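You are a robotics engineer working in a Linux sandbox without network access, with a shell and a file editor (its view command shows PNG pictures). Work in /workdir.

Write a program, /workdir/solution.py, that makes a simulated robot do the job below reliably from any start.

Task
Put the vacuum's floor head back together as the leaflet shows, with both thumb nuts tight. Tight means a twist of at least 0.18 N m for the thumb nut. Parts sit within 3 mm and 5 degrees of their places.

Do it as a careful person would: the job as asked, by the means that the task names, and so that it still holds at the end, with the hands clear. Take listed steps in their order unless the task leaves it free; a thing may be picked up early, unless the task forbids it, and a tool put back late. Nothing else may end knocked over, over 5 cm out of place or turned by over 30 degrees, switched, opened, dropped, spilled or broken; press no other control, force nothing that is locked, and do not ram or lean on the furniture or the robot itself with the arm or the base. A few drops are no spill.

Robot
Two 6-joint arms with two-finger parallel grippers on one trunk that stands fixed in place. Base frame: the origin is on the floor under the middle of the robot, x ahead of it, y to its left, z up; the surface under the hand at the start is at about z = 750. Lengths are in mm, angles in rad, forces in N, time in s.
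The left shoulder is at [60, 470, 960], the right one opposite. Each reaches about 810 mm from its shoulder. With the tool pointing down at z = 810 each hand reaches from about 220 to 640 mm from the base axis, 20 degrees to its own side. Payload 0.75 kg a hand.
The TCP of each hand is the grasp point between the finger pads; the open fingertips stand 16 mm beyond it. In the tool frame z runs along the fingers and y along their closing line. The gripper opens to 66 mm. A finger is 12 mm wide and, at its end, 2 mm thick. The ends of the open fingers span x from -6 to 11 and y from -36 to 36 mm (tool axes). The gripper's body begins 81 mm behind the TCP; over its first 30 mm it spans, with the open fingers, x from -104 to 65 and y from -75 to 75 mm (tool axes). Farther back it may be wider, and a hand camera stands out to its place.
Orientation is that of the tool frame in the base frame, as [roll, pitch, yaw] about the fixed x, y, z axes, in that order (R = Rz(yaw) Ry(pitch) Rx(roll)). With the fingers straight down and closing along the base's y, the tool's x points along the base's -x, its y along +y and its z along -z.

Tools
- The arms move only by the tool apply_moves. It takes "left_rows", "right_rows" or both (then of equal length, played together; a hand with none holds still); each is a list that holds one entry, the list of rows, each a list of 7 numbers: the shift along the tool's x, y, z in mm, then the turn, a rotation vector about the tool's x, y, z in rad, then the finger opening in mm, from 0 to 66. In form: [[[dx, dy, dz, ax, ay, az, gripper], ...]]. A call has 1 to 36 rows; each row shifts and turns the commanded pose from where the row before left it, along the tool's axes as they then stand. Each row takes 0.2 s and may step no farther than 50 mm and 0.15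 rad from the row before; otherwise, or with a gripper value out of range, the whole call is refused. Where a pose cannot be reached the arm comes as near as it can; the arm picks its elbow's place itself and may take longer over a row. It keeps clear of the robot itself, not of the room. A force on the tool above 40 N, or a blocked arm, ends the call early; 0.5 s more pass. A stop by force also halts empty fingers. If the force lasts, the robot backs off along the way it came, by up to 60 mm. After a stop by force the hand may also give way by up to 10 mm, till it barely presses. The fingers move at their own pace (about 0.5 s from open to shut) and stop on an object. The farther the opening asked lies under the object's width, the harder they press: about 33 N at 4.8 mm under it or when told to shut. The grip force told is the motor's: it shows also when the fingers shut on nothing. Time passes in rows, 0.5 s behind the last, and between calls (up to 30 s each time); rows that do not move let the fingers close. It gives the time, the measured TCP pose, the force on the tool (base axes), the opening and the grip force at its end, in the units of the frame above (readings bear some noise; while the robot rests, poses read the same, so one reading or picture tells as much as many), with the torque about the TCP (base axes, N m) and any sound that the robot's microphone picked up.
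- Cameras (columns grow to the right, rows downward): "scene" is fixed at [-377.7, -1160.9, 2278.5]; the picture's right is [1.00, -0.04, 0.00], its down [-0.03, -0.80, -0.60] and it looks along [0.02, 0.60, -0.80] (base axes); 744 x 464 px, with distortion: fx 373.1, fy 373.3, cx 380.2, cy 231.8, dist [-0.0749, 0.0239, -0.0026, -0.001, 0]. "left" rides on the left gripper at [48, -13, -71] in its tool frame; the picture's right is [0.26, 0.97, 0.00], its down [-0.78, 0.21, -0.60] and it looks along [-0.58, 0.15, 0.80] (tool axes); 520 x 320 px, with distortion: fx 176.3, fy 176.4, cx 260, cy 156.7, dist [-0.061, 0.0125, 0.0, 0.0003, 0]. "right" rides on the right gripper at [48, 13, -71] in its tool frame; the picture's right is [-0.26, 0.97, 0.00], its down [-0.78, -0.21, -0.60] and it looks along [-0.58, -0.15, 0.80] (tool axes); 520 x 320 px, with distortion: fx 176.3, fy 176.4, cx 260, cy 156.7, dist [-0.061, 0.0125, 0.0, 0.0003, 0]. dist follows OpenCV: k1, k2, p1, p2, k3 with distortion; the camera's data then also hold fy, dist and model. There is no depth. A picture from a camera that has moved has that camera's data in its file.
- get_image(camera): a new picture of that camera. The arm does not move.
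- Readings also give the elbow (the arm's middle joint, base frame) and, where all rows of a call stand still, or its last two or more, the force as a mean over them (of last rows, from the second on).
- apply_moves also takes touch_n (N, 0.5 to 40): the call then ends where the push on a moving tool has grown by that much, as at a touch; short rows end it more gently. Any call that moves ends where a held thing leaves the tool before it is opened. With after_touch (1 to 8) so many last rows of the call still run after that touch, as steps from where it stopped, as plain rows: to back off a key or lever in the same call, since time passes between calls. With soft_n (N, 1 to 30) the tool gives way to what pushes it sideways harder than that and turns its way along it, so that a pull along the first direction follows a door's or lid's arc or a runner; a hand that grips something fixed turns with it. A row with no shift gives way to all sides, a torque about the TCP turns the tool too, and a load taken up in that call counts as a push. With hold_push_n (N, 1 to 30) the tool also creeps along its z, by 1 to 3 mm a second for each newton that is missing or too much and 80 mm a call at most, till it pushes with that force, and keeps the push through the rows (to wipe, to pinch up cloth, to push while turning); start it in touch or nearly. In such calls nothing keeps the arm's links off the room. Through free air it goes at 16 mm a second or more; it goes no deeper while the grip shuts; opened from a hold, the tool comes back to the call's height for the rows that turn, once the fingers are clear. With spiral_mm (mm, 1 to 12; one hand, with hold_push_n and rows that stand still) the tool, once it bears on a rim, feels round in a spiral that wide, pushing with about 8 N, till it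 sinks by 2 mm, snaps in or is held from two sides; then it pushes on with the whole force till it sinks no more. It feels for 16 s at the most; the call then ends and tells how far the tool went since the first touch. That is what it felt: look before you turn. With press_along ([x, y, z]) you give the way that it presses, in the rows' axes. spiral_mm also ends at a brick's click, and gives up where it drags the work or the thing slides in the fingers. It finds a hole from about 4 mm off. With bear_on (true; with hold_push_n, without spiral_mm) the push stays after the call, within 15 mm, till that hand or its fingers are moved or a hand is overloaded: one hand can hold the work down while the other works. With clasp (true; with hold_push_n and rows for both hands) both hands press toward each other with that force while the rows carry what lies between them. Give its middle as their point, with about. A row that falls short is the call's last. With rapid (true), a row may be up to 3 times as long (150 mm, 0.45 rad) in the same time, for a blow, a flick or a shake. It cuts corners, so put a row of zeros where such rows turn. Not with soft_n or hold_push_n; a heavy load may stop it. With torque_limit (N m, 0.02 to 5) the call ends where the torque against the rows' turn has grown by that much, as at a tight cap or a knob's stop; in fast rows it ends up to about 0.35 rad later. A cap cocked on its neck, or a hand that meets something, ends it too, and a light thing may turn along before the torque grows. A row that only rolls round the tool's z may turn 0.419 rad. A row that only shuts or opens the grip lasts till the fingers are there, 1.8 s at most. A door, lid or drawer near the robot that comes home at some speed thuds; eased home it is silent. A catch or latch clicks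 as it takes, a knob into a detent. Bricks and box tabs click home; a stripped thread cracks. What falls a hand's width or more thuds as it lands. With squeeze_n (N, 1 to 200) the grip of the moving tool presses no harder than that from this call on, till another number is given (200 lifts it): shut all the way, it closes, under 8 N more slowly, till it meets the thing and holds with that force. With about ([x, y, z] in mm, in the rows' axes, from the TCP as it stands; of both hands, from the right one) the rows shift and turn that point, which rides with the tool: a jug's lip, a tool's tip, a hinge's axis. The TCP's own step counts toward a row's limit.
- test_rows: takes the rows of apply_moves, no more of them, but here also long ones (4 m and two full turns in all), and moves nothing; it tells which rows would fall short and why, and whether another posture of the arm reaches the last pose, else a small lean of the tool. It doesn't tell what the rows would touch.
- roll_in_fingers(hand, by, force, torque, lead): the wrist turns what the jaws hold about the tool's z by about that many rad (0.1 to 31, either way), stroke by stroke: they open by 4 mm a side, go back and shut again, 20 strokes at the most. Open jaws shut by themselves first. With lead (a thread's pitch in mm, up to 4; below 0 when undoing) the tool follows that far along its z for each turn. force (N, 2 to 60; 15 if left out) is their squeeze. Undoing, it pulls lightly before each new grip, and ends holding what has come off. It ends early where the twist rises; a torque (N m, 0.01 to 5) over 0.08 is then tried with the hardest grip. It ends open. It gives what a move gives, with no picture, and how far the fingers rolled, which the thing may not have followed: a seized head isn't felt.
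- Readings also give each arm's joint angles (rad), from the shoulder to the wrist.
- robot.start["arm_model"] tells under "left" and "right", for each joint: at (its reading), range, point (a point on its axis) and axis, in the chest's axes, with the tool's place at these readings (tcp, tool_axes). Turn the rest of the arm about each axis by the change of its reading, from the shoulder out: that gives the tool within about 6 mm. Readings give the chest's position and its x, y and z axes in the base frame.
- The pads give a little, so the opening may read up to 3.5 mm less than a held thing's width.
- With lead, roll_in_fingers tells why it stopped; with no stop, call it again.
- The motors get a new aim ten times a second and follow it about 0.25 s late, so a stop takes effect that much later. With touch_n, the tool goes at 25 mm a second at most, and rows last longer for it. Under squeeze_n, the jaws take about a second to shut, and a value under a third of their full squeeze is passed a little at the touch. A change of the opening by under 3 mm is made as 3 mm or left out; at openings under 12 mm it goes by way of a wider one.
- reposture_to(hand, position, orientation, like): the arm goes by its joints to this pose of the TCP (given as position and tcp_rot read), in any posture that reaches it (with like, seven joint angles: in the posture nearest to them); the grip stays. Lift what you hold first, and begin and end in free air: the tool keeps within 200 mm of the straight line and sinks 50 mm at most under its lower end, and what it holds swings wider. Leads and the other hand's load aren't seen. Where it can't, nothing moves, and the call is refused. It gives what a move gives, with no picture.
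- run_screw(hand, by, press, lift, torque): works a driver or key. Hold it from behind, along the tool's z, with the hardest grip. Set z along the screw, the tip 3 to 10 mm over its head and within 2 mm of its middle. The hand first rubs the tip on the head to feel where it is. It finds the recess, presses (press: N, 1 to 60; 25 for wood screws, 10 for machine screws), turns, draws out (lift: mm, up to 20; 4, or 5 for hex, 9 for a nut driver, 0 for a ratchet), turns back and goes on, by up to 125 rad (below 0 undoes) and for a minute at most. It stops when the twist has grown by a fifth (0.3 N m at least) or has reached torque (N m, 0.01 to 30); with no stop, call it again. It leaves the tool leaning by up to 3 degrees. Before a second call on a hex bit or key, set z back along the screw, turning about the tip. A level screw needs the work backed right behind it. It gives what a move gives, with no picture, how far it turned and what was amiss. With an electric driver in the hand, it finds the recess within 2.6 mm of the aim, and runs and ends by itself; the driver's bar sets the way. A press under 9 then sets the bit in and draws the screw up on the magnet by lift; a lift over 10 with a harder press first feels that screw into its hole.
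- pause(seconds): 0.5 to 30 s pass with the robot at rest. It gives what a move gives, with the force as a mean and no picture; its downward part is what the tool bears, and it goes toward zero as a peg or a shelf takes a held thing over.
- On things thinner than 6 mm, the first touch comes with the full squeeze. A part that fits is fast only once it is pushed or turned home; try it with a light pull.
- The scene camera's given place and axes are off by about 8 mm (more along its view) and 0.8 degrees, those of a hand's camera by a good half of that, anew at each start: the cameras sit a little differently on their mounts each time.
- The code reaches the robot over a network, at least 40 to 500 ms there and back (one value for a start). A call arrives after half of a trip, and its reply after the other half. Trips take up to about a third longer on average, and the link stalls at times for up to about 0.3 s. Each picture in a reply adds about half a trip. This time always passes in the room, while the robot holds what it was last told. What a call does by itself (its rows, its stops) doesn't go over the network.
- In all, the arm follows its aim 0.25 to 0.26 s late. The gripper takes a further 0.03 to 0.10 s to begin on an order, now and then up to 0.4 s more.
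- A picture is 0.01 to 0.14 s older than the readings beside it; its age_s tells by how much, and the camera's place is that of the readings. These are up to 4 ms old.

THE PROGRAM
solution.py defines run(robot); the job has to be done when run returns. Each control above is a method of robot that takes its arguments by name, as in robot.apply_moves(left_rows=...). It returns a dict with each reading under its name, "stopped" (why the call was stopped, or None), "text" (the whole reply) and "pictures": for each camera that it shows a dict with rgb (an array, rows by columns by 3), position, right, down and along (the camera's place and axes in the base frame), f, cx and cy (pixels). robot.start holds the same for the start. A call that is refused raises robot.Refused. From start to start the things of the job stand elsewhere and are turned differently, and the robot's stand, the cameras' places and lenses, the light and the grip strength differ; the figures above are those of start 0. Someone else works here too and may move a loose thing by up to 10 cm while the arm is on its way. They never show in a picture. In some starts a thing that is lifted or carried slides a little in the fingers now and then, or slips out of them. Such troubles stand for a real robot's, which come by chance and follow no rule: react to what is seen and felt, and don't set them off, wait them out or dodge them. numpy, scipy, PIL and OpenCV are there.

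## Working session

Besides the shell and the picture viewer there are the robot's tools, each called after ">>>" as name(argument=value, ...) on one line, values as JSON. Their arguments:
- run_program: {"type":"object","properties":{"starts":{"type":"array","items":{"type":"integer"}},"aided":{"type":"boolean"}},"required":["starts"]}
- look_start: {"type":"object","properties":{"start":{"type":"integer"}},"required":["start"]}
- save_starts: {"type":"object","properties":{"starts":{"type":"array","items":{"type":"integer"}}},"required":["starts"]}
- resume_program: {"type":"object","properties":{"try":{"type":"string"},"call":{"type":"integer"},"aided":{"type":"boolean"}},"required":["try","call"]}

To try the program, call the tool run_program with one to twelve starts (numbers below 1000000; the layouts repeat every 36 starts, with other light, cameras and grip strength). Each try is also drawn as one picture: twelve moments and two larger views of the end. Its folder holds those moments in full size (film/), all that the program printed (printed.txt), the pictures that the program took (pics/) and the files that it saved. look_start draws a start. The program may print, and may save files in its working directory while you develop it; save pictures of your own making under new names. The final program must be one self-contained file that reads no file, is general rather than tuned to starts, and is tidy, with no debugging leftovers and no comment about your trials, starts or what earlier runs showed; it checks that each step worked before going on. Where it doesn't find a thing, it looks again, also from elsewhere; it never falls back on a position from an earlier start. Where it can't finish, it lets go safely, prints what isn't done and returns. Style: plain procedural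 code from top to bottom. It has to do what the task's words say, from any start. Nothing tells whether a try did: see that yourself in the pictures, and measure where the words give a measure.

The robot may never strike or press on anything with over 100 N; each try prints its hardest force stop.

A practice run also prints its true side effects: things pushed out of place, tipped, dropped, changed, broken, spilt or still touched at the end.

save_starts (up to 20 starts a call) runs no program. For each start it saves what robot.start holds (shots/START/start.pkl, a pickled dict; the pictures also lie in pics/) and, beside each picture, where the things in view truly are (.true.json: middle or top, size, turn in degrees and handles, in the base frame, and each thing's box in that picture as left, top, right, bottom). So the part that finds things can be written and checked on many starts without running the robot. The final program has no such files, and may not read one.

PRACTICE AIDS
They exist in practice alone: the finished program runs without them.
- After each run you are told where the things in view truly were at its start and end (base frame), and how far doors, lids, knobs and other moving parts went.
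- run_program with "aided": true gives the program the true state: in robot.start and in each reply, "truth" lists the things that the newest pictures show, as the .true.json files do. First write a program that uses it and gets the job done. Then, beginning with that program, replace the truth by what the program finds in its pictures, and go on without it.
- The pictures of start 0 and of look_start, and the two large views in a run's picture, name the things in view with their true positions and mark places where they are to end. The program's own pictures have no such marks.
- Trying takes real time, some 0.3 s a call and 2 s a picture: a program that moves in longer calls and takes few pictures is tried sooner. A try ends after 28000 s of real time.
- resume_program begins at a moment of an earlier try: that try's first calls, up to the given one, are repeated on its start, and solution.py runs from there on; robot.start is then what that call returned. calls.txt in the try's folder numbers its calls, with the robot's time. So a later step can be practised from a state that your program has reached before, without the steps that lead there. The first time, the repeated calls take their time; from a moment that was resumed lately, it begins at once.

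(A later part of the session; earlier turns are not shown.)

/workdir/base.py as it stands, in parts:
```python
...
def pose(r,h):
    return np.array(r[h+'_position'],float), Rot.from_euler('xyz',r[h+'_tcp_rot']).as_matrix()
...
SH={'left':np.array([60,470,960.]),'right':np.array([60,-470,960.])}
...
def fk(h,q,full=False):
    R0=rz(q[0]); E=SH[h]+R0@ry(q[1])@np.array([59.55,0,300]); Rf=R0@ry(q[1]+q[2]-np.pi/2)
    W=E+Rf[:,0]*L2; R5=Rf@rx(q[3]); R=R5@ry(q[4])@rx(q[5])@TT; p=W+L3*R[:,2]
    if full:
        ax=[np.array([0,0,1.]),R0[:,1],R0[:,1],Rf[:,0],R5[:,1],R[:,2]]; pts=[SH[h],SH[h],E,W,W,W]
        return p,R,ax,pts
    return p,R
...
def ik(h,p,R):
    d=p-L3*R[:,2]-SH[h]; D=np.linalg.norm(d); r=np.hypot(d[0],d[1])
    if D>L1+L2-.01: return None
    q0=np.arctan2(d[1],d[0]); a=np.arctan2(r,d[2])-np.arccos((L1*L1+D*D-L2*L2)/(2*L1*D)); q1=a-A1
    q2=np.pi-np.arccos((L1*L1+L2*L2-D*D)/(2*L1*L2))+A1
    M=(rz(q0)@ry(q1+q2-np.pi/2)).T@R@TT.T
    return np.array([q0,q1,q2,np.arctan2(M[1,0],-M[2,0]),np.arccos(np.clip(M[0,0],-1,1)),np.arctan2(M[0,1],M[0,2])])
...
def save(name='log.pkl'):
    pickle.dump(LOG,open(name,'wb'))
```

>>> run_program(starts=[0], aided=true)

```text
start 0: the program ran to its end; ended at 246 s after 142 calls; force stops 0; side effects: none; picture: runs/008_start0/film.png
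truly, at the start (base frame, mm): bearing block middle [371.0, 345.0, 777.0], turned 52.0 degrees; small wheel middle [303.0, -333.0, 779.0], turned -46.0 degrees; bearing block middle [304.0, 74.0, 777.0], turned 138.0 degrees; small wheel middle [625.0, -118.0, 779.0], turned 130.0 degrees; brush roller middle [575.0, 250.0, 775.0], turned -178.0 degrees; sole plate middle [530.0, -295.0, 774.0], turned -90.0 degrees; thumb nut middle [343.0, -408.0, 765.0], turned -4.0 degrees; thumb nut middle [422.0, -162.0, 765.0], turned 165.0 degrees; floor head housing middle [484.0, 0.0, 781.0], turned -90.0 degrees; vacuum repair board middle [485.0, 0.0, 764.0], turned -90.0 degrees
truly, at the end (base frame, mm): bearing block middle [371.0, 345.0, 777.0], turned 52.0 degrees; small wheel middle [303.0, -333.0, 779.0], turned -46.0 degrees; bearing block middle [304.0, 74.0, 777.0], turned 138.0 degrees; small wheel middle [625.0, -118.0, 779.0], turned 130.0 degrees; brush roller middle [575.0, 250.0, 775.0], turned -178.0 degrees; sole plate middle [530.0, -295.0, 774.0], turned -90.0 degrees; thumb nut middle [343.0, -408.0, 765.0], turned -4.0 degrees; thumb nut middle [422.0, -162.0, 765.0], turned 165.0 degrees; floor head housing middle [484.0, 0.0, 781.0], turned -90.0 degrees; mug middle [830.0, 379.0, 798.0], turned 89.0 degrees; vacuum repair board middle [485.0, 0.0, 764.0], turned -90.0 degrees; teaspoon middle [850.0, 250.0, 757.0], turned 100.0 degrees; floor head leaflet middle [798.0, -95.0, 883.0], turned -86.0 degrees
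```

```bash
cd /workdir; cat > dev.py <<'E'
from base import *
from PIL import Image, ImageDraw
def load(run):
    L=pickle.load(open(f'runs/{run}/log.pkl','rb'))
    return [dict(tag=t,hand=c,pic=r['pictures'][c],rd=l,truth=r.get('truth')) for t,c,r,l in L if t!='mv']
def gam(a,g=0.6): return (255*(a/255.)**g).astype(np.uint8)
def montage(ims,out,sc=1.5,nc=2,labels=None):
    w,h=int(ims[0].shape[1]*sc),int(ims[0].shape[0]*sc)
    W=Image.new('RGB',(w*nc,h*((len(ims)+nc-1)//nc))); d=ImageDraw.Draw(W)
    for i,m in enumerate(ims):
        W.paste(Image.fromarray(m).resize((w,h),Image.LANCZOS),((i%nc)*w,(i//nc)*h))
        if labels is not None: d.text(((i%nc)*w+4,(i//nc+1)*h-14),str(labels[i]),fill=(0,255,0))
    W.save(out)
E
python3 - <<'E'
from dev import *
D=load('008_start0')
print([(i,d['tag']) for i,d in enumerate(D)])
idx=[2,3,4,5,6,7,8,9]
montage([gam(D[i]['pic']['rgb'][:230],.7) for i in idx],'pics/a.png',1.7,2,idx)
idx=[15,16,17,18,21,22,25,26]
montage([gam(D[i]['pic']['rgb'][:230],.7) for i in idx],'pics/b.png',1.7,2,idx)
E
```

```text
[(0, 'housing'), (1, 'housing'), (2, 'housing'), (3, 'housing'), (4, 'housing'), (5, 'housing'), (6, 'housing'), (7, 'housing'), (8, 'housing'), (9, 'housing'), (10, 'housing'), (11, 'housing'), (12, 'housing'), (13, 'housing'), (14, 'plate'), (15, 'plate'), (16, 'plate'), (17, 'plate'), (18, 'plate'), (19, 'plate'), (20, 'plate'), (21, 'nut'), (22, 'nut'), (23, 'nut'), (24, 'nut'), (25, 'wheel'), (26, 'wheel'), (27, 'wheel'), (28, 'wheel'), (29, 'housing'), (30, 'housing'), (31, 'housing'), (32, 'housing'), (33, 'housing'), (34, 'housing'), (35, 'housing'), (36, 'housing'), (37, 'housing'), (38, 'housing'), (39, 'block'), (40, 'block'), (41, 'block'), (42, 'block'), (43, 'block'), (44, 'roller'), (45, 'roller'), (46, 'roller'),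 (47, 'roller')]
```

View /workdir/pics/a.png

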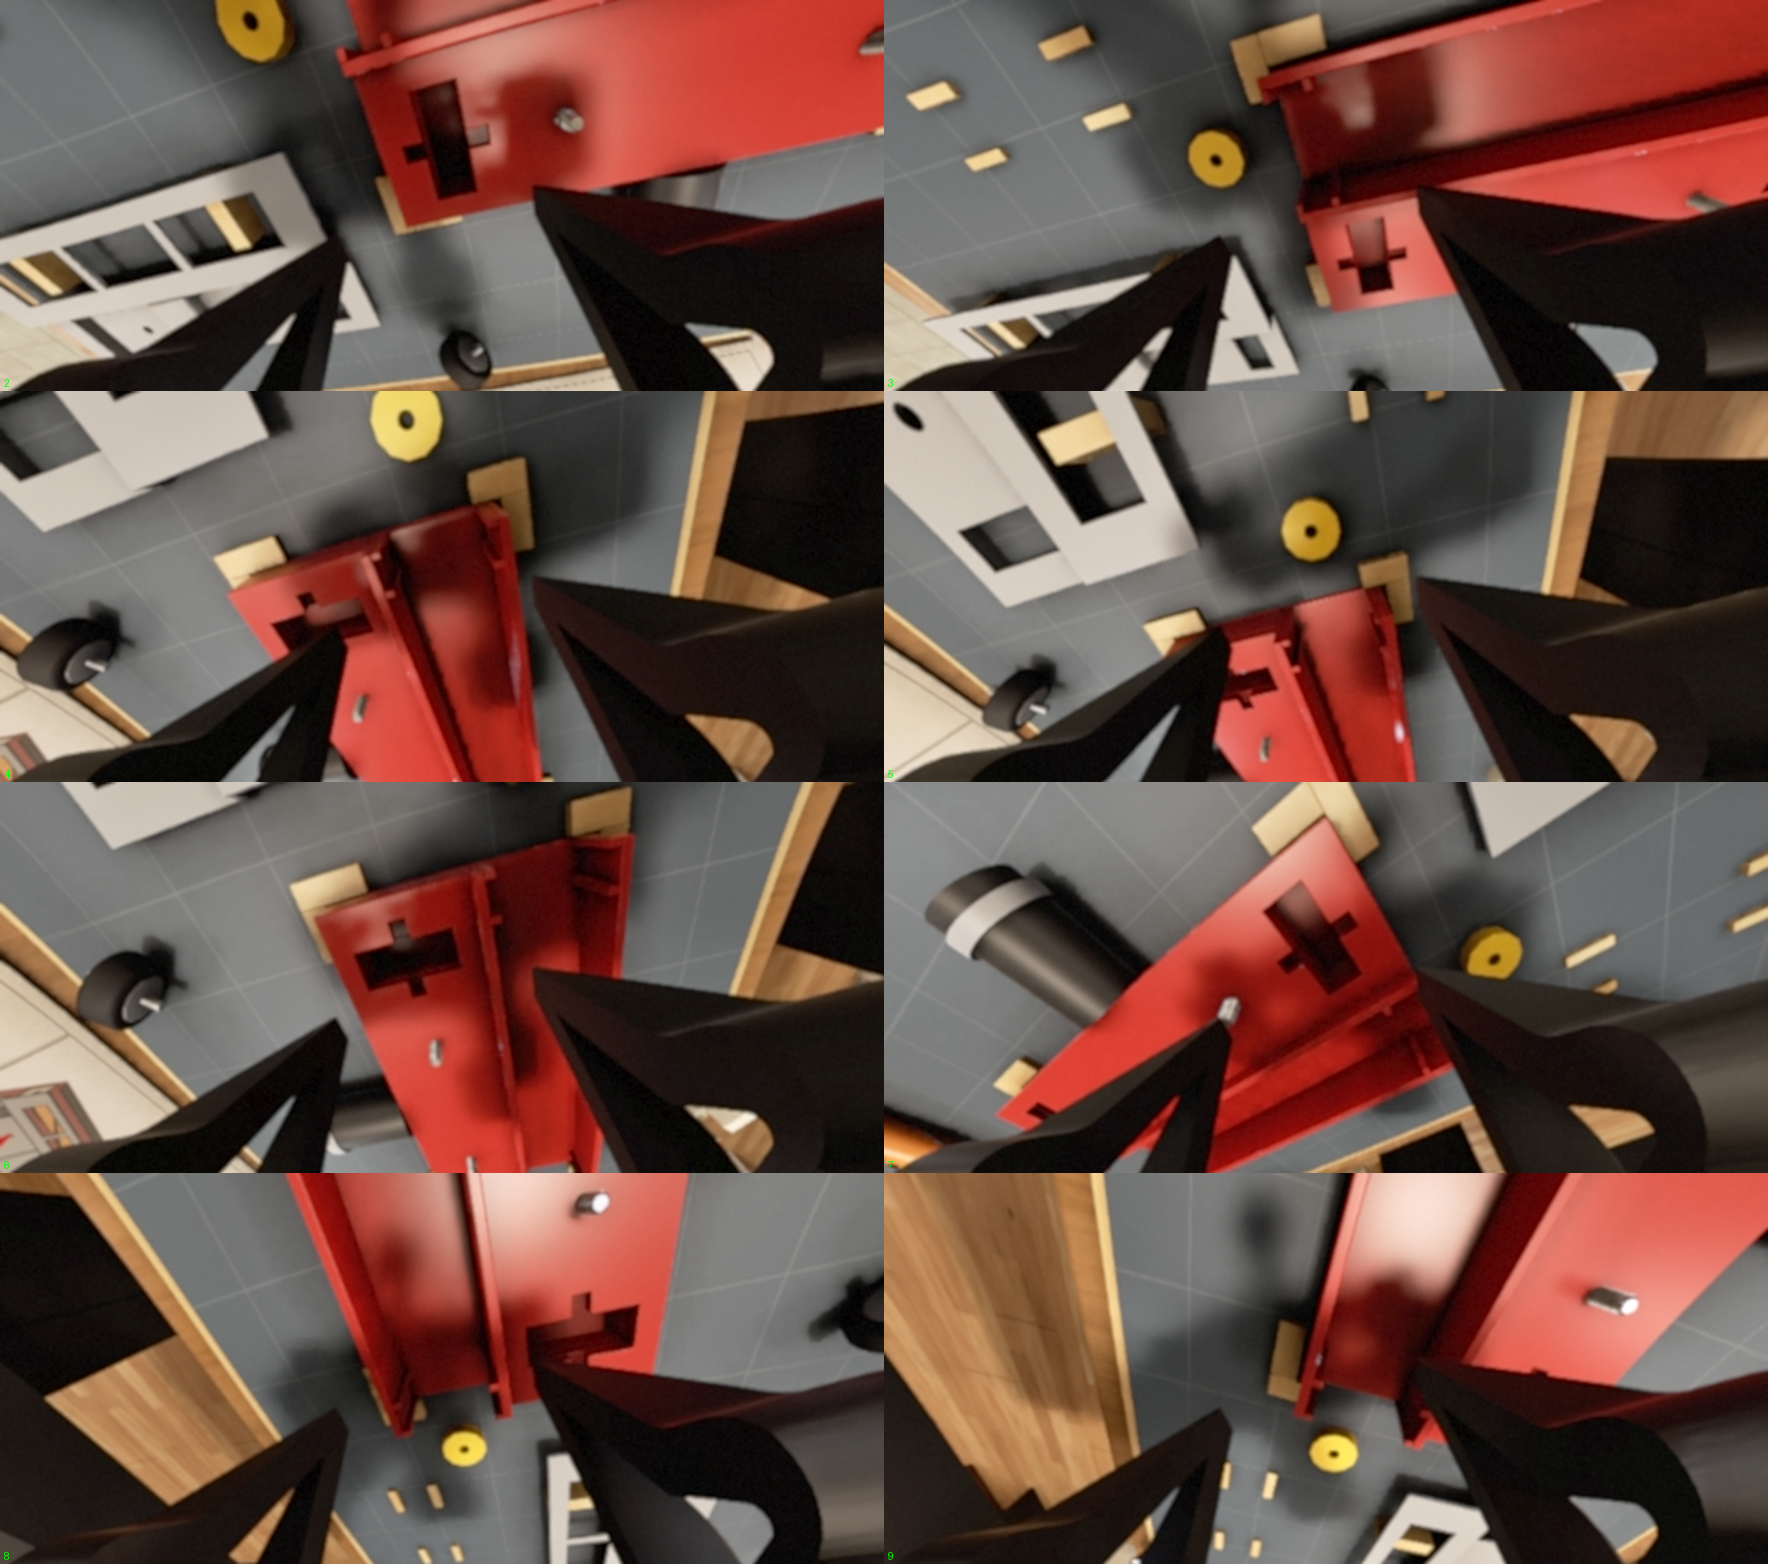

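View /workdir/pics/b.png

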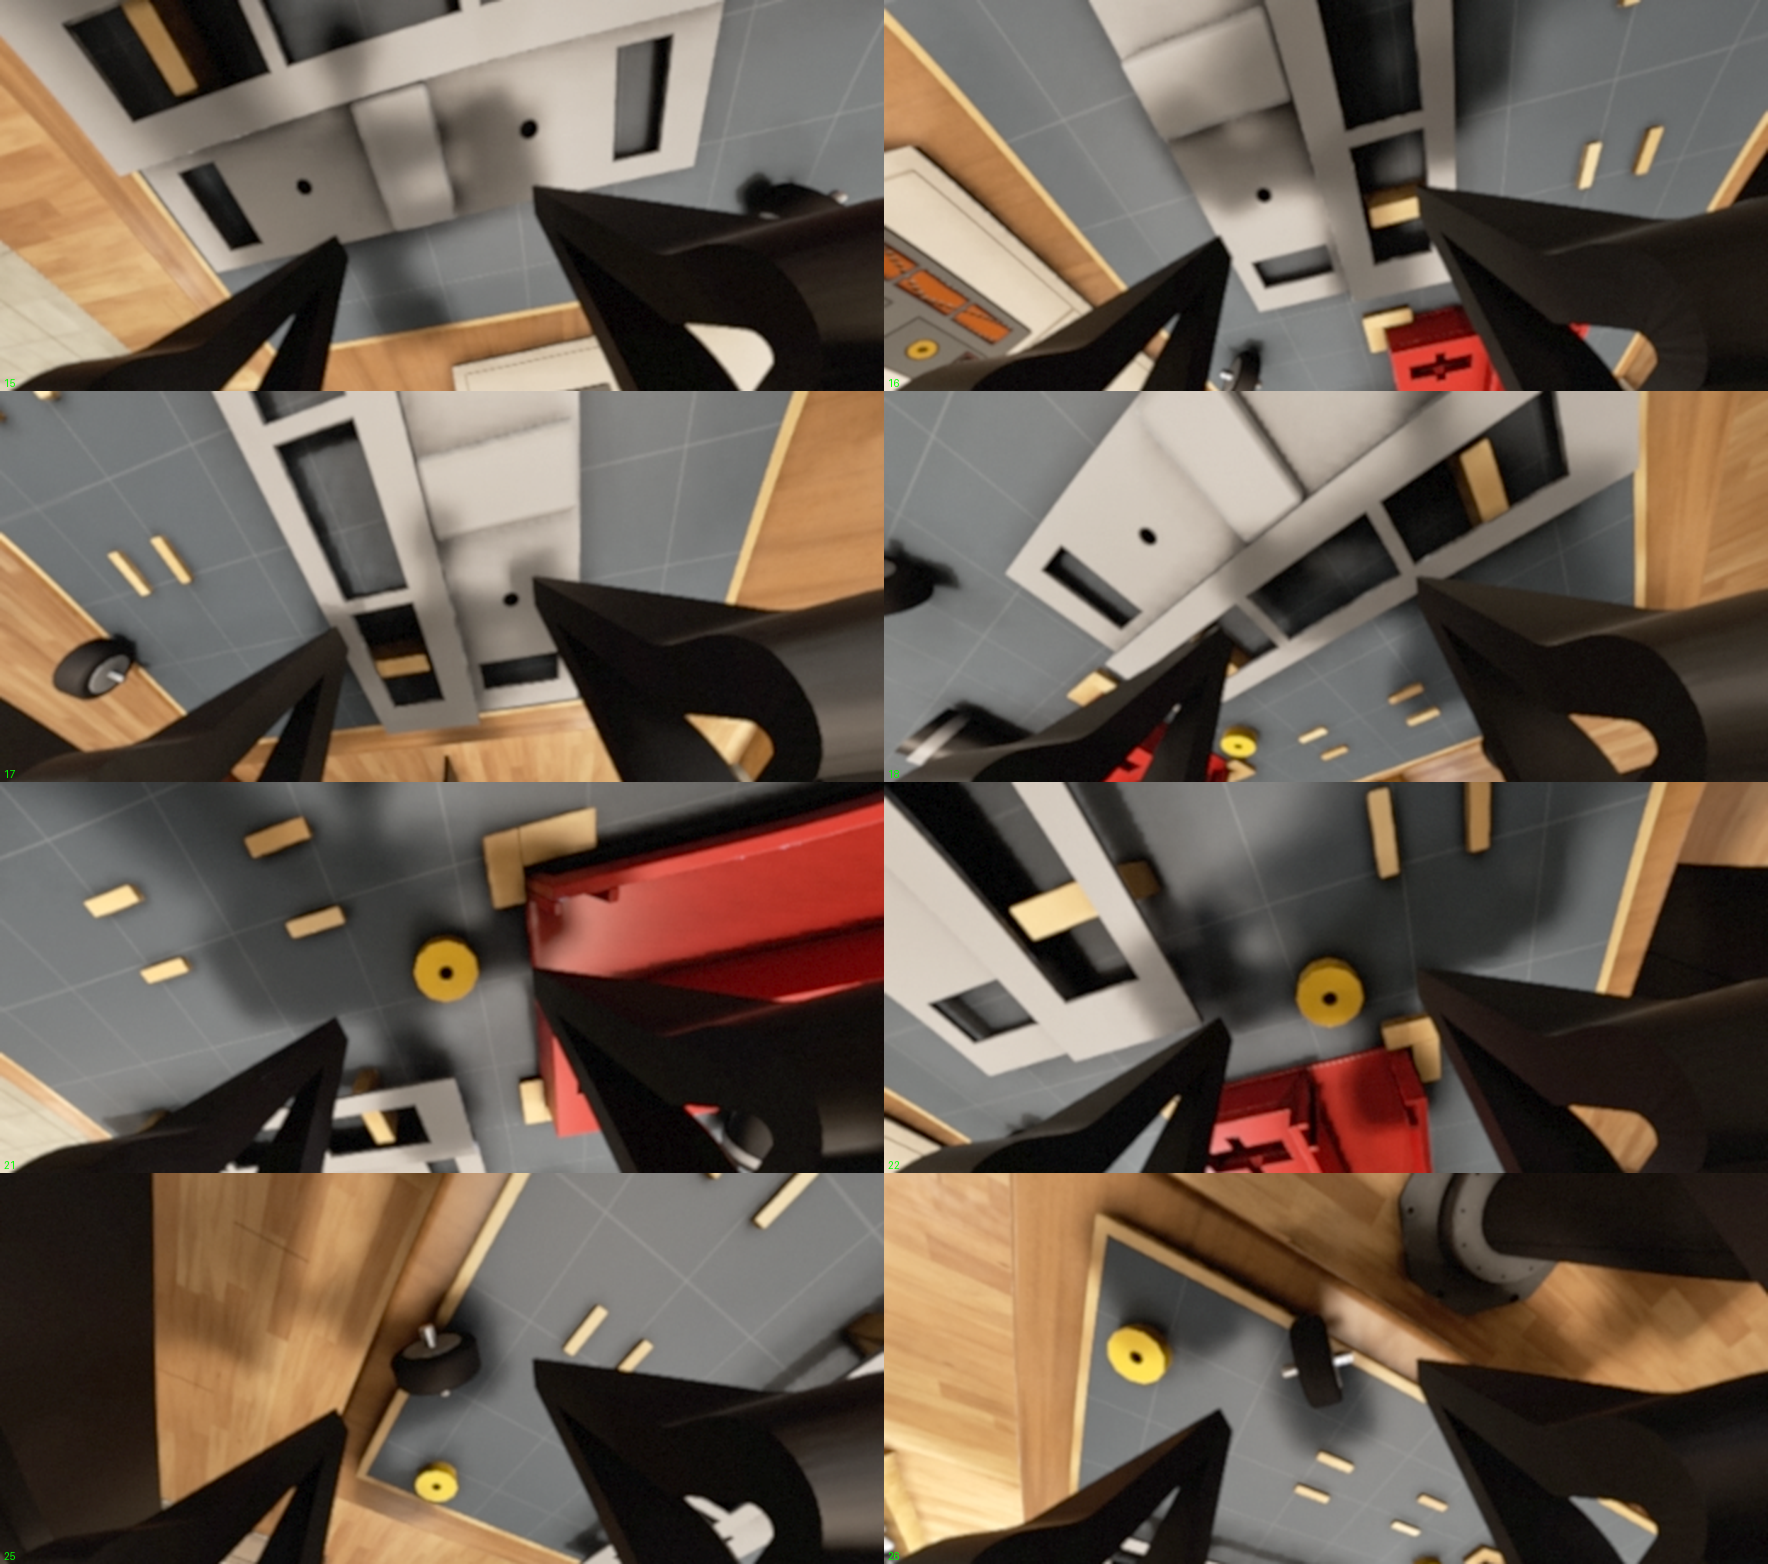

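```bash
cd /workdir; cat >> dev.py <<'E'
def cam_of(p):
    R=np.array([p['right'],p['down'],p['along']]).T; U,_,V=np.linalg.svd(R)
    return np.array(p['position'],float),U@V
def proj(p,C,X):
    Y=(X-C[0])@C[1]; z=np.maximum(Y[...,2],1e-3); x=Y[...,0]/z; y=Y[...,1]/z; r2=np.minimum(x*x+y*y,5); k=p['dist']
    f=1+k[0]*r2+k[1]*r2*r2
    return np.stack([p['cx']+p['f']*(x*f+2*k[2]*x*y+k[3]*(r2+2*x*x)),p['cy']+p['fy']*(y*f+k[2]*(r2+2*y*y)+2*k[3]*x*y)],-1)
def rect(p,C,z,x0,x1,y0,y1,res=.5,img=None):
    xs=np.arange(x1,x0,-res); ys=np.arange(y1,y0,-res)
    X=np.stack([*np.meshgrid(xs,ys,indexing='ij'),np.full((len(xs),len(ys)),z)],-1)
    uv=proj(p,C,X).astype(np.float32)
    return cv2.remap(p['rgb'] if img is None else img,uv[...,0],uv[...,1],cv2.INTER_CUBIC)
def ticks(im,x0,x1,y0,y1,res,step=50,col=(0,255,0),full=False):
    im=im.copy()
    for x in np.arange(np.ceil(x0/step)*step,x1,step):
        v=int(round((x1-x)/res)); cv2.putText(im,str(int(x)),(0,v),0,.35,col)
        for y in np.arange(np.ceil(y0/step)*step,y1,step):
            u=int(round((y1-y)/res)); cv2.drawMarker(im,(u,v),col,cv2.MARKER_CROSS,4,1)
    for y in np.arange(np.ceil(y0/step)*step,y1,step):
        u=int(round((y1-y)/res)); cv2.putText(im,str(int(y)),(u,10),0,.35,col)
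    return im
def ridge(rgb,s=1.1):
    g=np.log(cv2.GaussianBlur(rgb.astype(np.float32).mean(2),(0,0),s)+8)
    a=cv2.Sobel(g,-1,2,0,ksize=1); b=cv2.Sobel(g,-1,0,2,ksize=1); c=cv2.Sobel(g,-1,1,1,ksize=3)/4
    return -(a+b)/2+np.sqrt(((a-b)/2)**2+c*c)
E
python3 - <<'E'
from dev import *
D=load('008_start0')
ims=[]
for i in (0,14,26,39):
    p=D[i]['pic']; C=cam_of(p); y=round(C[0][1]/50)*50
    ims.append(ticks(rect(p,C,759,270,700,y-250,y+250,.7),270,700,y-250,y+250,.7))
for i in (0,39):
    r=np.clip(ridge(D[i]['pic']['rgb'])*12000,0,255).astype(np.uint8); ims.append(cv2.resize(np.dstack([r]*3),None,fx=1.37,fy=1.37))
W=np.zeros((615*2+440,1430,3),np.uint8)
for i,m in enumerate(ims): W[(i//2)*615:(i//2)*615+m.shape[0],(i%2)*715:(i%2)*715+m.shape[1]]=m
Image.fromarray(W).save('pics/a.png')
E
```

```text
(no output)
```

View /workdir/pics/a.png

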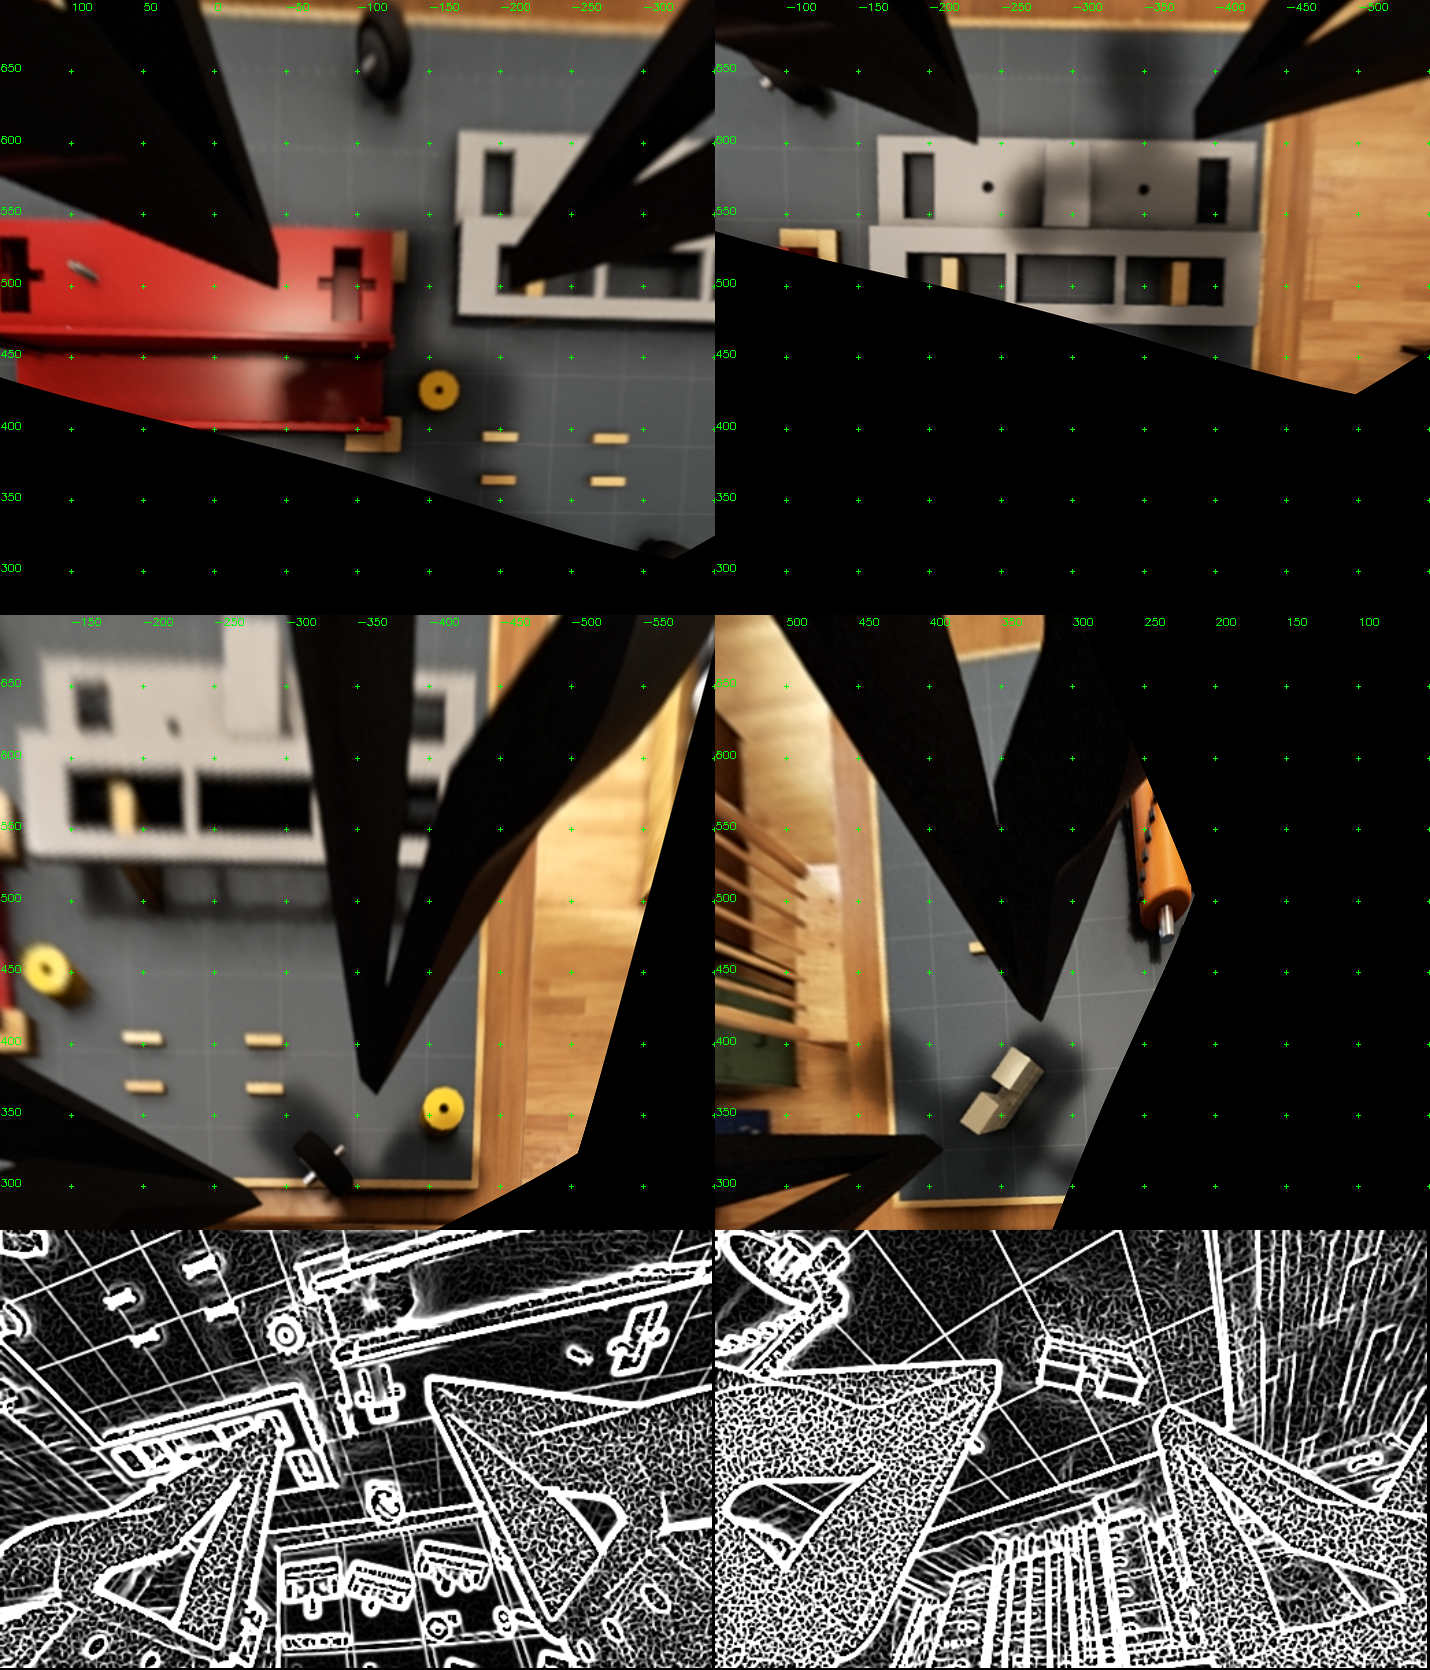

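```bash
cd /workdir; cat > grid0.py <<'E'
from dev import *
from scipy.spatial import cKDTree
from scipy.ndimage import map_coordinates
def rays(p,uv):
    K=np.array([[p['f'],0,p['cx']],[0,p['fy'],p['cy']],[0,0,1.]])
    xy=cv2.undistortPointsIter(np.asarray(uv,float).reshape(-1,1,2),K,np.array(p['dist'],float),None,None,(3,20,1e-6)).reshape(-1,2)
    return np.c_[xy,np.ones(len(xy))]
def samp(img,uv):
    uv=np.asarray(uv,np.float32); sh=uv.shape[:-1]; f=uv.reshape(-1,2); n=len(f); m=-n%256
    f=np.r_[f,np.zeros((m,2),np.float32)].reshape(-1,256,2)
    o=cv2.remap(img,f[...,0],f[...,1],cv2.INTER_LINEAR,borderMode=cv2.BORDER_REPLICATE)
    return o.reshape(-1,*img.shape[2:])[:n].reshape(*sh,*img.shape[2:])
def grid_marks(p):
    rgb=cv2.GaussianBlur(p['rgb'].astype(np.float32),(0,0),1.1)
    g=np.log(rgb.mean(2)+20)
    gx=cv2.Sobel(g,-1,1,0,ksize=1)/2; gy=cv2.Sobel(g,-1,0,1,ksize=1)/2
    a=cv2.Sobel(g,-1,2,0,ksize=1); b=cv2.Sobel(g,-1,0,2,ksize=1); c=cv2.Sobel(g,-1,1,1,ksize=3)/4
    lam=-(a+b)/2+np.sqrt(((a-b)/2)**2+c*c); th=np.arctan2(2*c,a-b)/2+np.pi/2
    nx,ny=np.cos(th),np.sin(th); t=(gx*nx+gy*ny)/np.maximum(lam,1e-6)
    ok=(lam>.003)&(np.abs(t)<.6)&(rgb[...,2]>.8*rgb[...,0])&(rgb.mean(2)>18)
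    ok[:3]=ok[-3:]=False; ok[:,:3]=ok[:,-3:]=False
    v,u=np.nonzero(ok); n=np.c_[nx[ok],ny[ok]]; P=np.c_[u,v]+t[ok][:,None]*n
    s1,s2,s0=samp(g,P+4*n),samp(g,P-4*n),samp(g,P)
    ok=(np.abs(s1-s2)<.15)&(s0-(s1+s2)/2<.45)&(s0-(s1+s2)/2>.01)
    P=P[ok]; n=n[ok]
    d,j=cKDTree(P).query(P,24,distance_upper_bound=8); j=np.minimum(j,len(P)-1)
    D=P[j]-P[:,None]; w=np.isfinite(d)&(np.abs((n[j]*n[:,None]).sum(2))>.9)&(np.abs((D*n[:,None]).sum(2))<1+.25*np.minimum(d,8))
    cnt=w.sum(1); M=(D*w[...,None]).sum(1)/cnt[:,None]; D=(D-M[:,None])*w[...,None]
    ev,vec=np.linalg.eigh(np.einsum('nki,nkj->nij',D,D)/cnt[:,None,None])
    ok=(cnt>=10)&(ev[:,0]<.12)&(ev[:,1]>10)
    P=P[ok]; T=vec[ok][:,:,1]
    r=rays(p,P); m=np.cross(r,rays(p,P+T)); m/=np.linalg.norm(m,axis=1)[:,None]
    return P,r,m
def grid_fit(p,C,org,ZM=759.,verbose=False):
    P,r,m=grid_marks(p); c0,R=C
    d=r@R.T; keep=d[:,2]<-.35*np.linalg.norm(d,axis=1); P,r,m=P[keep],r[keep],m[keep]
    for s in (.12,.08,.05,.04,.03,.03,.02,.02):
        M=m@R.T; ax=(np.abs(M[:,1])<np.abs(M[:,0])).astype(int); e=np.eye(3)[ax]; res=(M*e).sum(1)
        J=np.cross(M,e); w=1/(1+(res/s)**2)**2
        dw=-np.linalg.solve((J.T*w)@J+np.eye(3)*.3,(J.T*w)@res); R=Rot.from_rotvec(dw).as_matrix()@R
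    good=np.abs(res)<.06; P,r,m,ax=P[good],r[good],m[good],ax[good]; k=1-ax
    d=r@R.T; u=-d[np.arange(len(d)),k]/d[:,2]; w=1/(1+u*u)
    hs=(c0[2]-ZM)+np.arange(-25,25,.5)
    Z=np.array([(np.exp(2j*np.pi*hs[:,None]*u[k==a]/50)*w[k==a]).sum(1) for a in (0,1)])
    i=np.argmax(np.abs(Z).sum(0)); c=np.array([0,0,ZM+hs[i]])
    for a in (0,1): c[a]=c0[a]+(org[a]-np.angle(Z[a,i])*50/2/np.pi-c0[a]+25)%50-25
    for s in (4,3,2,1.5,1,.7,.5,.5,.5):
        d=r@R.T; X=c+d*((ZM-c[2])/d[:,2])[:,None]; I=np.arange(len(d))
        off=(X[I,k]-org[k]+25)%50-25; L=X.copy(); L[I,k]-=off
        N=np.cross(L-c,np.eye(3)[ax]); nn=np.linalg.norm((N@R)[:,:2],axis=1)/p['f']
        res=(N*d).sum(1)/nn; J=np.c_[np.cross(d,np.eye(3)[ax]),np.cross(d,N)]/nn[:,None]
        w=1/(1+(res/s)**2)**2; H=(J.T*w)@J
        dx=-np.linalg.solve(H+np.diag([.01]*3+[100]*3),(J.T*w)@res); c=c+dx[:3]; R=Rot.from_rotvec(dx[3:]).as_matrix()@R
    inl=np.abs(res)<.8
    cov=np.linalg.inv(H+np.diag([.01]*3+[100]*3))
    return (c,R),dict(P=P,inl=inl,rms=np.sqrt(np.mean(res[inl]**2)),cov=cov,X=X,k=k,res=res)
if __name__=='__main__':
    import time
    D=load('008_start0'); out=[]
    for i,d in enumerate(D):
        p=d['pic']; C=cam_of(p); t=time.time(); C2,I=grid_fit(p,C,np.array([485+10.,0]))
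        print(i,d['hand'],C[0].round(),C2[0]-C[0],np.degrees(Rot.from_matrix(C2[1]@C[1].T).as_rotvec()),I['inl'].sum(),len(I['inl']),round(I['rms'],2),np.sqrt(np.diag(I['cov']))[:3],round(time.time()-t,2))
        out.append(C2)
    pickle.dump(out,open('c008.pkl','wb'))
E
python3 grid0.py
```

```text
0 right [400. -87. 974.] [14.14 -3.2   4.02] [-1.31  2.71  0.99] 1119 1221 0.31 [0.39 0.21 0.19] 0.04
1 right [452. -87. 925.] [13.08 -4.19  4.09] [-1.08  2.68  1.1 ] 742 834 0.26 [0.34 0.24 0.1 ] 0.03
2 right [453. -86. 911.] [13.13 -3.81  3.8 ] [-1.15  2.67  1.05] 780 848 0.33 [0.3  0.2  0.09] 0.03
3 right [393. -95. 913.] [14.99 -3.31  4.01] [-1.31  2.77  0.79] 978 1042 0.27 [0.24 0.15 0.18] 0.03
4 right [ 413. -143.  907.] [14.54 -7.05  3.53] [-1.09  2.87  0.76] 766 852 0.32 [0.27 0.15 0.13] 0.03
5 right [ 408. -187.  912.] [13.1  -6.8   3.11] [-0.79  2.63  0.7 ] 786 859 0.33 [0.19 0.19 0.16] 0.03
6 right [ 459. -132.  913.] [13.96 -7.49  3.57] [-0.92  2.85  0.95] 1101 1193 0.29 [0.18 0.13 0.07] 0.03
7 right [ 511. -113.  907.] [16.38 -8.14  0.22] [-0.95  3.12  0.92] 1234 1265 0.3 [0.17 0.12 0.06] 0.03
8 right [434. -41. 912.] [18.14 -4.71 -0.09] [-1.54  3.02  0.82] 797 852 0.26 [0.44 0.17 0.11] 0.03
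9 right [389. -52. 900.] [17.33 -3.66  0.76] [-1.54  2.87  0.74] 625 705 0.25 [0.36 0.15 0.21] 0.03
10 right [389. -65. 913.] [14.06 -4.85  5.03] [-1.55  2.66  0.9 ] 994 1027 0.26 [0.15 0.15 0.07] 0.03
11 right [418. -90. 958.] [15.07 -8.    3.92] [-1.15  2.92  1.14] 1085 1150 0.32 [0.33 0.19 0.17] 0.03
12 right [444.   7. 964.] [18.64 -5.15 -0.11] [-1.54  3.1   1.04] 900 956 0.31 [0.46 0.28 0.16] 0.03
13 right [472. -70. 962.] [16.67 -8.74  0.78] [-1.22  3.    1.07] 1049 1092 0.32 [0.35 0.2  0.07] 0.03
14 right [ 511. -276.  963.] [11.46 -2.26  3.68] [0.04 2.81 0.98] 859 939 0.35 [0.62 0.34 0.27] 0.03
15 right [ 528. -272.  902.] [15.43  0.38  7.  ] [-0.85  4.08  0.81] 398 587 0.34 [0.93 0.47 0.11] 0.02
16 right [ 518. -288.  906.] [12.69 -5.56  2.46] [-0.14  3.15  0.81] 942 1052 0.25 [0.2  0.16 0.07] 0.03
17 right [ 542. -278.  905.] [16.51 -1.99  0.56] [0.12 3.4  0.77] 1143 1193 0.22 [0.15 0.22 0.07] 0.03
18 right [ 543. -324.  906.] [14.8  -5.99 -0.92] [0.05 3.38 0.68] 997 1094 0.3 [0.24 0.14 0.1 ] 0.03
19 right [ 503. -338.  959.] [12.66 -5.04  2.48] [0.25 3.27 0.87] 922 1013 0.24 [0.31 0.22 0.09] 0.03
20 right [ 382. -282.  906.] [13.71 -1.48  3.77] [-0.33  3.17  0.58] 915 951 0.25 [0.22 0.2  0.09] 0.03
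21 right [ 375. -149.  888.] [14.66 -2.55  3.32] [-1.22  2.9   0.63] 1286 1319 0.26 [0.17 0.11 0.16] 0.03
22 right [ 410. -209.  876.] [13.01 -6.11  2.98] [-0.86  2.73  0.63] 733 797 0.27 [0.11 0.14 0.1 ] 0.03
23 right [ 297. -390.  874.] [13.16  1.1   3.47] [0.03 2.95 0.32] 749 762 0.14 [0.24 0.17 0.22] 0.03
24 right [ 356. -356.  874.] [16.35 -0.1  -0.03] [-0.05  3.25  0.37] 671 693 0.19 [0.21 0.49 0.15] 0.02
25 right [ 280. -286.  907.] [15.69 -0.4   1.89] [-0.91  3.14  0.43] 762 764 0.12 [0.28 0.24 0.29] 0.02
26 right [ 259. -354.  904.] [11.87 -2.19  3.45] [-0.47  2.74  0.42] 500 507 0.2 [0.39 0.4  0.42] 0.02
27 right [ 255. -318.  904.] [13.54 -0.43  3.3 ] [-0.78  2.77  0.47] 644 656 0.19 [0.41 0.28 0.38] 0.02
28 right [ 326. -374.  903.] [13.87 -5.62  0.13] [-0.43  3.15  0.38] 881 922 0.19 [0.27 0.21 0.24] 0.03
29 left [403.  89. 971.] [15.61 -3.36 -4.71] [ 2.81 -1.22 -1.59] 1435 1481 0.28 [0.39 0.19 0.24] 0.04
30 left [452.  86. 909.] [14.6  -3.82 -4.89] [ 2.9  -1.22 -1.63] 1370 1407 0.29 [0.17 0.1  0.08] 0.04
31 left [394.  97. 910.] [14.92 -2.93 -5.37] [ 2.78 -1.24 -2.13] 1483 1509 0.28 [0.22 0.11 0.18] 0.04
32 left [416. 145. 908.] [ 8.92 -6.16 -1.7 ] [ 2.41 -0.82 -2.15] 1274 1284 0.26 [0.13 0.12 0.08] 0.04
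33 left [411. 184. 913.] [ 9.2  -6.   -1.68] [ 2.39 -0.63 -2.37] 1499 1534 0.25 [0.13 0.13 0.09] 0.05
34 left [464. 134. 911.] [ 8.48 -6.03 -1.96] [ 2.37 -0.78 -1.76] 1021 1037 0.18 [0.16 0.18 0.07] 0.04
35 left [514. 114. 908.] [ 5.18 -0.97 -1.79] [ 2.64 -0.42 -1.7 ] 1216 1264 0.29 [0.14 0.1  0.05] 0.04
36 left [435.  43. 912.] [12.53  4.   -5.63] [ 3.02 -0.87 -2.1 ] 1183 1218 0.29 [0.22 0.12 0.1 ] 0.04
37 left [421.  90. 973.] [ 7.94 -5.39 -2.68] [ 2.2  -1.22 -1.2 ] 900 939 0.31 [0.45 0.26 0.29] 0.04
38 left [444.  -6. 970.] [11.93  3.22 -5.65] [ 3.32 -1.22 -1.26] 1148 1200 0.31 [0.37 0.22 0.15] 0.04
39 left [355. 298. 902.] [14.6   2.05 -5.47] [ 2.66  0.11 -3.13] 863 869 0.2 [0.23 0.23 0.13] 0.03
40 left [329. 363. 899.] [13.85 -4.78 -3.  ] [ 2.13  0.04 -3.08] 1176 1245 0.25 [0.13 0.17 0.13] 0.04
41 left [392. 388. 898.] [ 7.14 -4.06 -1.9 ] [ 2.11  0.61 -3.11] 1479 1489 0.22 [0.11 0.1  0.09] 0.04
42 left [327. 325. 899.] [15.97 -1.76 -4.24] [ 2.49  0.04 -3.12] 1677 1710 0.24 [0.08 0.11 0.08] 0.05
43 left [265.  96. 900.] [13.18 -4.22 -3.81] [ 1.94 -1.56 -2.66] 1083 1100 0.22 [0.17 0.19 0.15] 0.03
44 left [530. 236. 904.] [15.53 -4.77 -4.53] [ 3.03 -0.14 -1.83] 1256 1257 0.19 [0.19 0.13 0.05] 0.04
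45 left [563. 295. 900.] [ 9.03 -7.53 -1.81] [ 2.63  0.22 -1.85] 1212 1224 0.23 [0.13 0.12 0.09] 0.04
46 left [491. 300. 905.] [ 9.44 -6.88 -1.56] [ 2.47  0.09 -2.42] 1549 1617 0.28 [0.12 0.12 0.05] 0.05
47 left [562. 296. 972.] [ 8.44 -7.47 -1.59] [ 2.69  0.16 -1.35] 1302 1346 0.32 [0.24 0.31 0.19] 0.04
```

```bash
cd /workdir; cat > cal0.py <<'E'
from grid0 import *
from scipy.optimize import least_squares
D=load('008_start0'); CC=pickle.load(open('c008.pkl','rb'))
def grav(h,q):
    p,R,ax,pts=fk(h,q,True); E,W=pts[2],pts[3]
    ms=[(.8,(pts[1]+E)/2,1),(.7,(E+W)/2,2),(1.0,W+R[:,2]*70,4)]
    return np.array([sum(np.cross(c-pts[j],[0,0,-9.81e-3*m])@ax[j] for m,c,l in ms if j<=l) for j in range(6)])
for h in SH:
    idx=[i for i,d in enumerate(D) if d['hand']==h and i!=15]
    Q=[ik(h,*pose(D[i]['rd'],h)) for i in idx]
    Tm=[]
    for i in idx:
        p,R=pose(D[i]['rd'],h); c,Rc=cam_of(D[i]['pic']); Tm.append(np.r_[R.T@(c-p),Rot.from_matrix(R.T@Rc).as_rotvec()])
    Tm=np.array(Tm); print(h,Tm.mean(0).round(4).tolist(),Tm.std(0)); t=Tm.mean(0)
    G=[grav(h,q) for q in Q]
    def res(x,flex):
        o=[]
        for i,q,g in zip(idx,Q,G):
            p,R=fk(h,q+x[:6]/1000+flex*x[14:20]*g/1000)
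            c=p+R@(t[:3]+x[6:9])+[x[12],x[13],0]; Rc=R@Rot.from_rotvec(x[9:12]/1000).as_matrix()@Rot.from_rotvec(t[3:]).as_matrix()
            o.append(np.r_[CC[i][0]-c,np.degrees(Rot.from_matrix(CC[i][1]@Rc.T).as_rotvec())*3])
        return np.r_[np.ravel(o),x/np.r_[[50]*6,[4]*3,[8]*3,20,20,[20]*6]*.4]
    for flex in (0,1):
        s=least_squares(res,np.zeros(20),args=(flex,)); r=s.fun[:-20].reshape(-1,6); r[:,3:]/=3
        print(s.x[:6],s.x[6:9],s.x[9:12],s.x[12:14],s.x[14:],'rms',r.std(0))
    print(r[:14])
E
python3 cal0.py
```

```text
left [47.2062, -11.4509, -70.9801, -0.5441, -0.4196, 1.2644] [0.21 0.2  0.59 0.   0.   0.  ]
[-15.9    1.72   0.58  48.51  19.26   3.78] [-5.11 -3.26  2.9 ] [ 0.54 -6.4   0.94] [14.04 -1.43] [0. 0. 0. 0. 0. 0.] rms [0.41 0.36 0.67 0.09 0.09 0.07]
[-16.47  -9.95  13.14  48.36  26.42   3.55] [-5.09 -3.3   4.96] [ 0.5  -6.44  0.95] [13.92 -1.05] [ 0.    1.28 -5.15  2.6  -1.74  0.  ] rms [0.36 0.38 0.62 0.09 0.1  0.07]
[[ 0.81 -0.45  1.25 -0.03  0.13  0.05]
 [-0.44  0.17  0.22  0.05 -0.09 -0.03]
 [-0.31 -0.1  -1.21  0.02 -0.01  0.06]
 [-0.07 -0.27  0.41  0.09  0.04 -0.11]
 [-0.05 -0.26 -0.04  0.04 -0.    0.05]
 [ 0.02  0.77 -1.25  0.02  0.19 -0.02]
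 [-0.02  0.42  0.24 -0.14  0.07  0.04]
 [-0.23  0.56  0.1  -0.14  0.08  0.02]
 [ 0.27  0.52  0.05 -0.12 -0.04 -0.08]
 [-0.64 -0.54  0.18  0.06  0.05  0.13]
 [-0.05 -0.12 -1.04 -0.01 -0.23 -0.06]
 [-0.05 -0.18 -0.07  0.08 -0.1  -0.03]
 [-0.54 -0.26  0.54  0.15  0.01 -0.01]
 [ 0.3  -0.69  0.18  0.14 -0.05  0.14]]
right [48.2412, 12.9795, -71.0452, -0.4485, -0.5832, 1.7588] [0.25 0.23 0.62 0.   0.   0.  ]
[ -7.94   0.15  -7.49  19.11  58.93 -26.69] [1.23 2.76 0.68] [ 1.7  -3.31 -1.15] [18.94 -0.27] [0. 0. 0. 0. 0. 0.] rms [0.55 0.34 0.62 0.1  0.13 0.11]
[ -8.06   2.92  -7.68  19.1   58.37 -26.82] [1.23 2.76 0.26] [ 1.66 -3.34 -1.16] [18.73 -0.34] [ 0.   -0.18 -0.17 -1.94 -3.18  0.  ] rms [0.54 0.35 0.61 0.1  0.13 0.11]
[[ 0.42  0.46  0.4  -0.08 -0.27  0.14]
 [-1.1  -0.26 -0.04 -0.02 -0.16  0.08]
 [-1.2  -0.09 -1.77 -0.1  -0.07  0.06]
 [ 0.09  0.26  0.22  0.01  0.08  0.  ]
 [ 0.34 -0.05  0.47 -0.03  0.05 -0.01]
 [-0.39 -0.16 -0.28  0.17 -0.18  0.01]
 [ 0.09 -0.21  0.05  0.11  0.02 -0.01]
 [ 0.18  0.27  0.7  -0.01 -0.02  0.08]
 [ 0.09 -0.58 -0.57  0.11  0.05  0.05]
 [-0.17 -0.61  0.29  0.2   0.    0.13]
 [ 0.06  0.86  0.22 -0.17  0.09 -0.13]
 [ 0.91 -0.18  0.76 -0.04  0.21  0.15]
 [ 0.76 -0.12  0.8   0.08  0.09 -0.23]
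 [-0.21  0.07  0.6   0.03 -0.05  0.11]]
```

```bash
cd /workdir; python3 - <<'E'
from grid0 import *
D=load('008_start0'); CC=pickle.load(open('c008.pkl','rb'))
CC=[(c-[15,0,0],R) for c,R in CC]; pickle.dump(CC,open('c008b.pkl','wb'))
x0,x1,y0,y1,res=280,700,-460,460,.5
acc=[];
for d,C in zip(D,CC):
    p=d['pic']; im=rect(p,C,759,x0,x1,y0,y1,res).astype(np.float32)
    xs=np.arange(x1,x0,-res); ys=np.arange(y1,y0,-res); X,Y=np.meshgrid(xs,ys,indexing='ij')
    h=C[0][2]-759; w=1/(1+((X-C[0][0])**2+(Y-C[0][1])**2)/h**2)**6
    m=cv2.erode((cv2.GaussianBlur(p['rgb'].max(2),(0,0),1.5)>35).astype(np.uint8)*255,np.ones((7,7))); m[:2]=0;m[:,:2]=0;m[:,-2:]=0; m[200:]=0
    w=w*(rect(p,C,759,x0,x1,y0,y1,res,m)>200)
    acc=[im*w[...,None],w] if not acc else [acc[0]+im*w[...,None],acc[1]+w]
im=(acc[0]/(acc[1][...,None]+1e-12)).clip(0,255).astype(np.uint8)
Image.fromarray(ticks(gam(im,.8),x0,x1,y0,y1,res)).save('pics/a.png')
E
```

```text
(no output)
```

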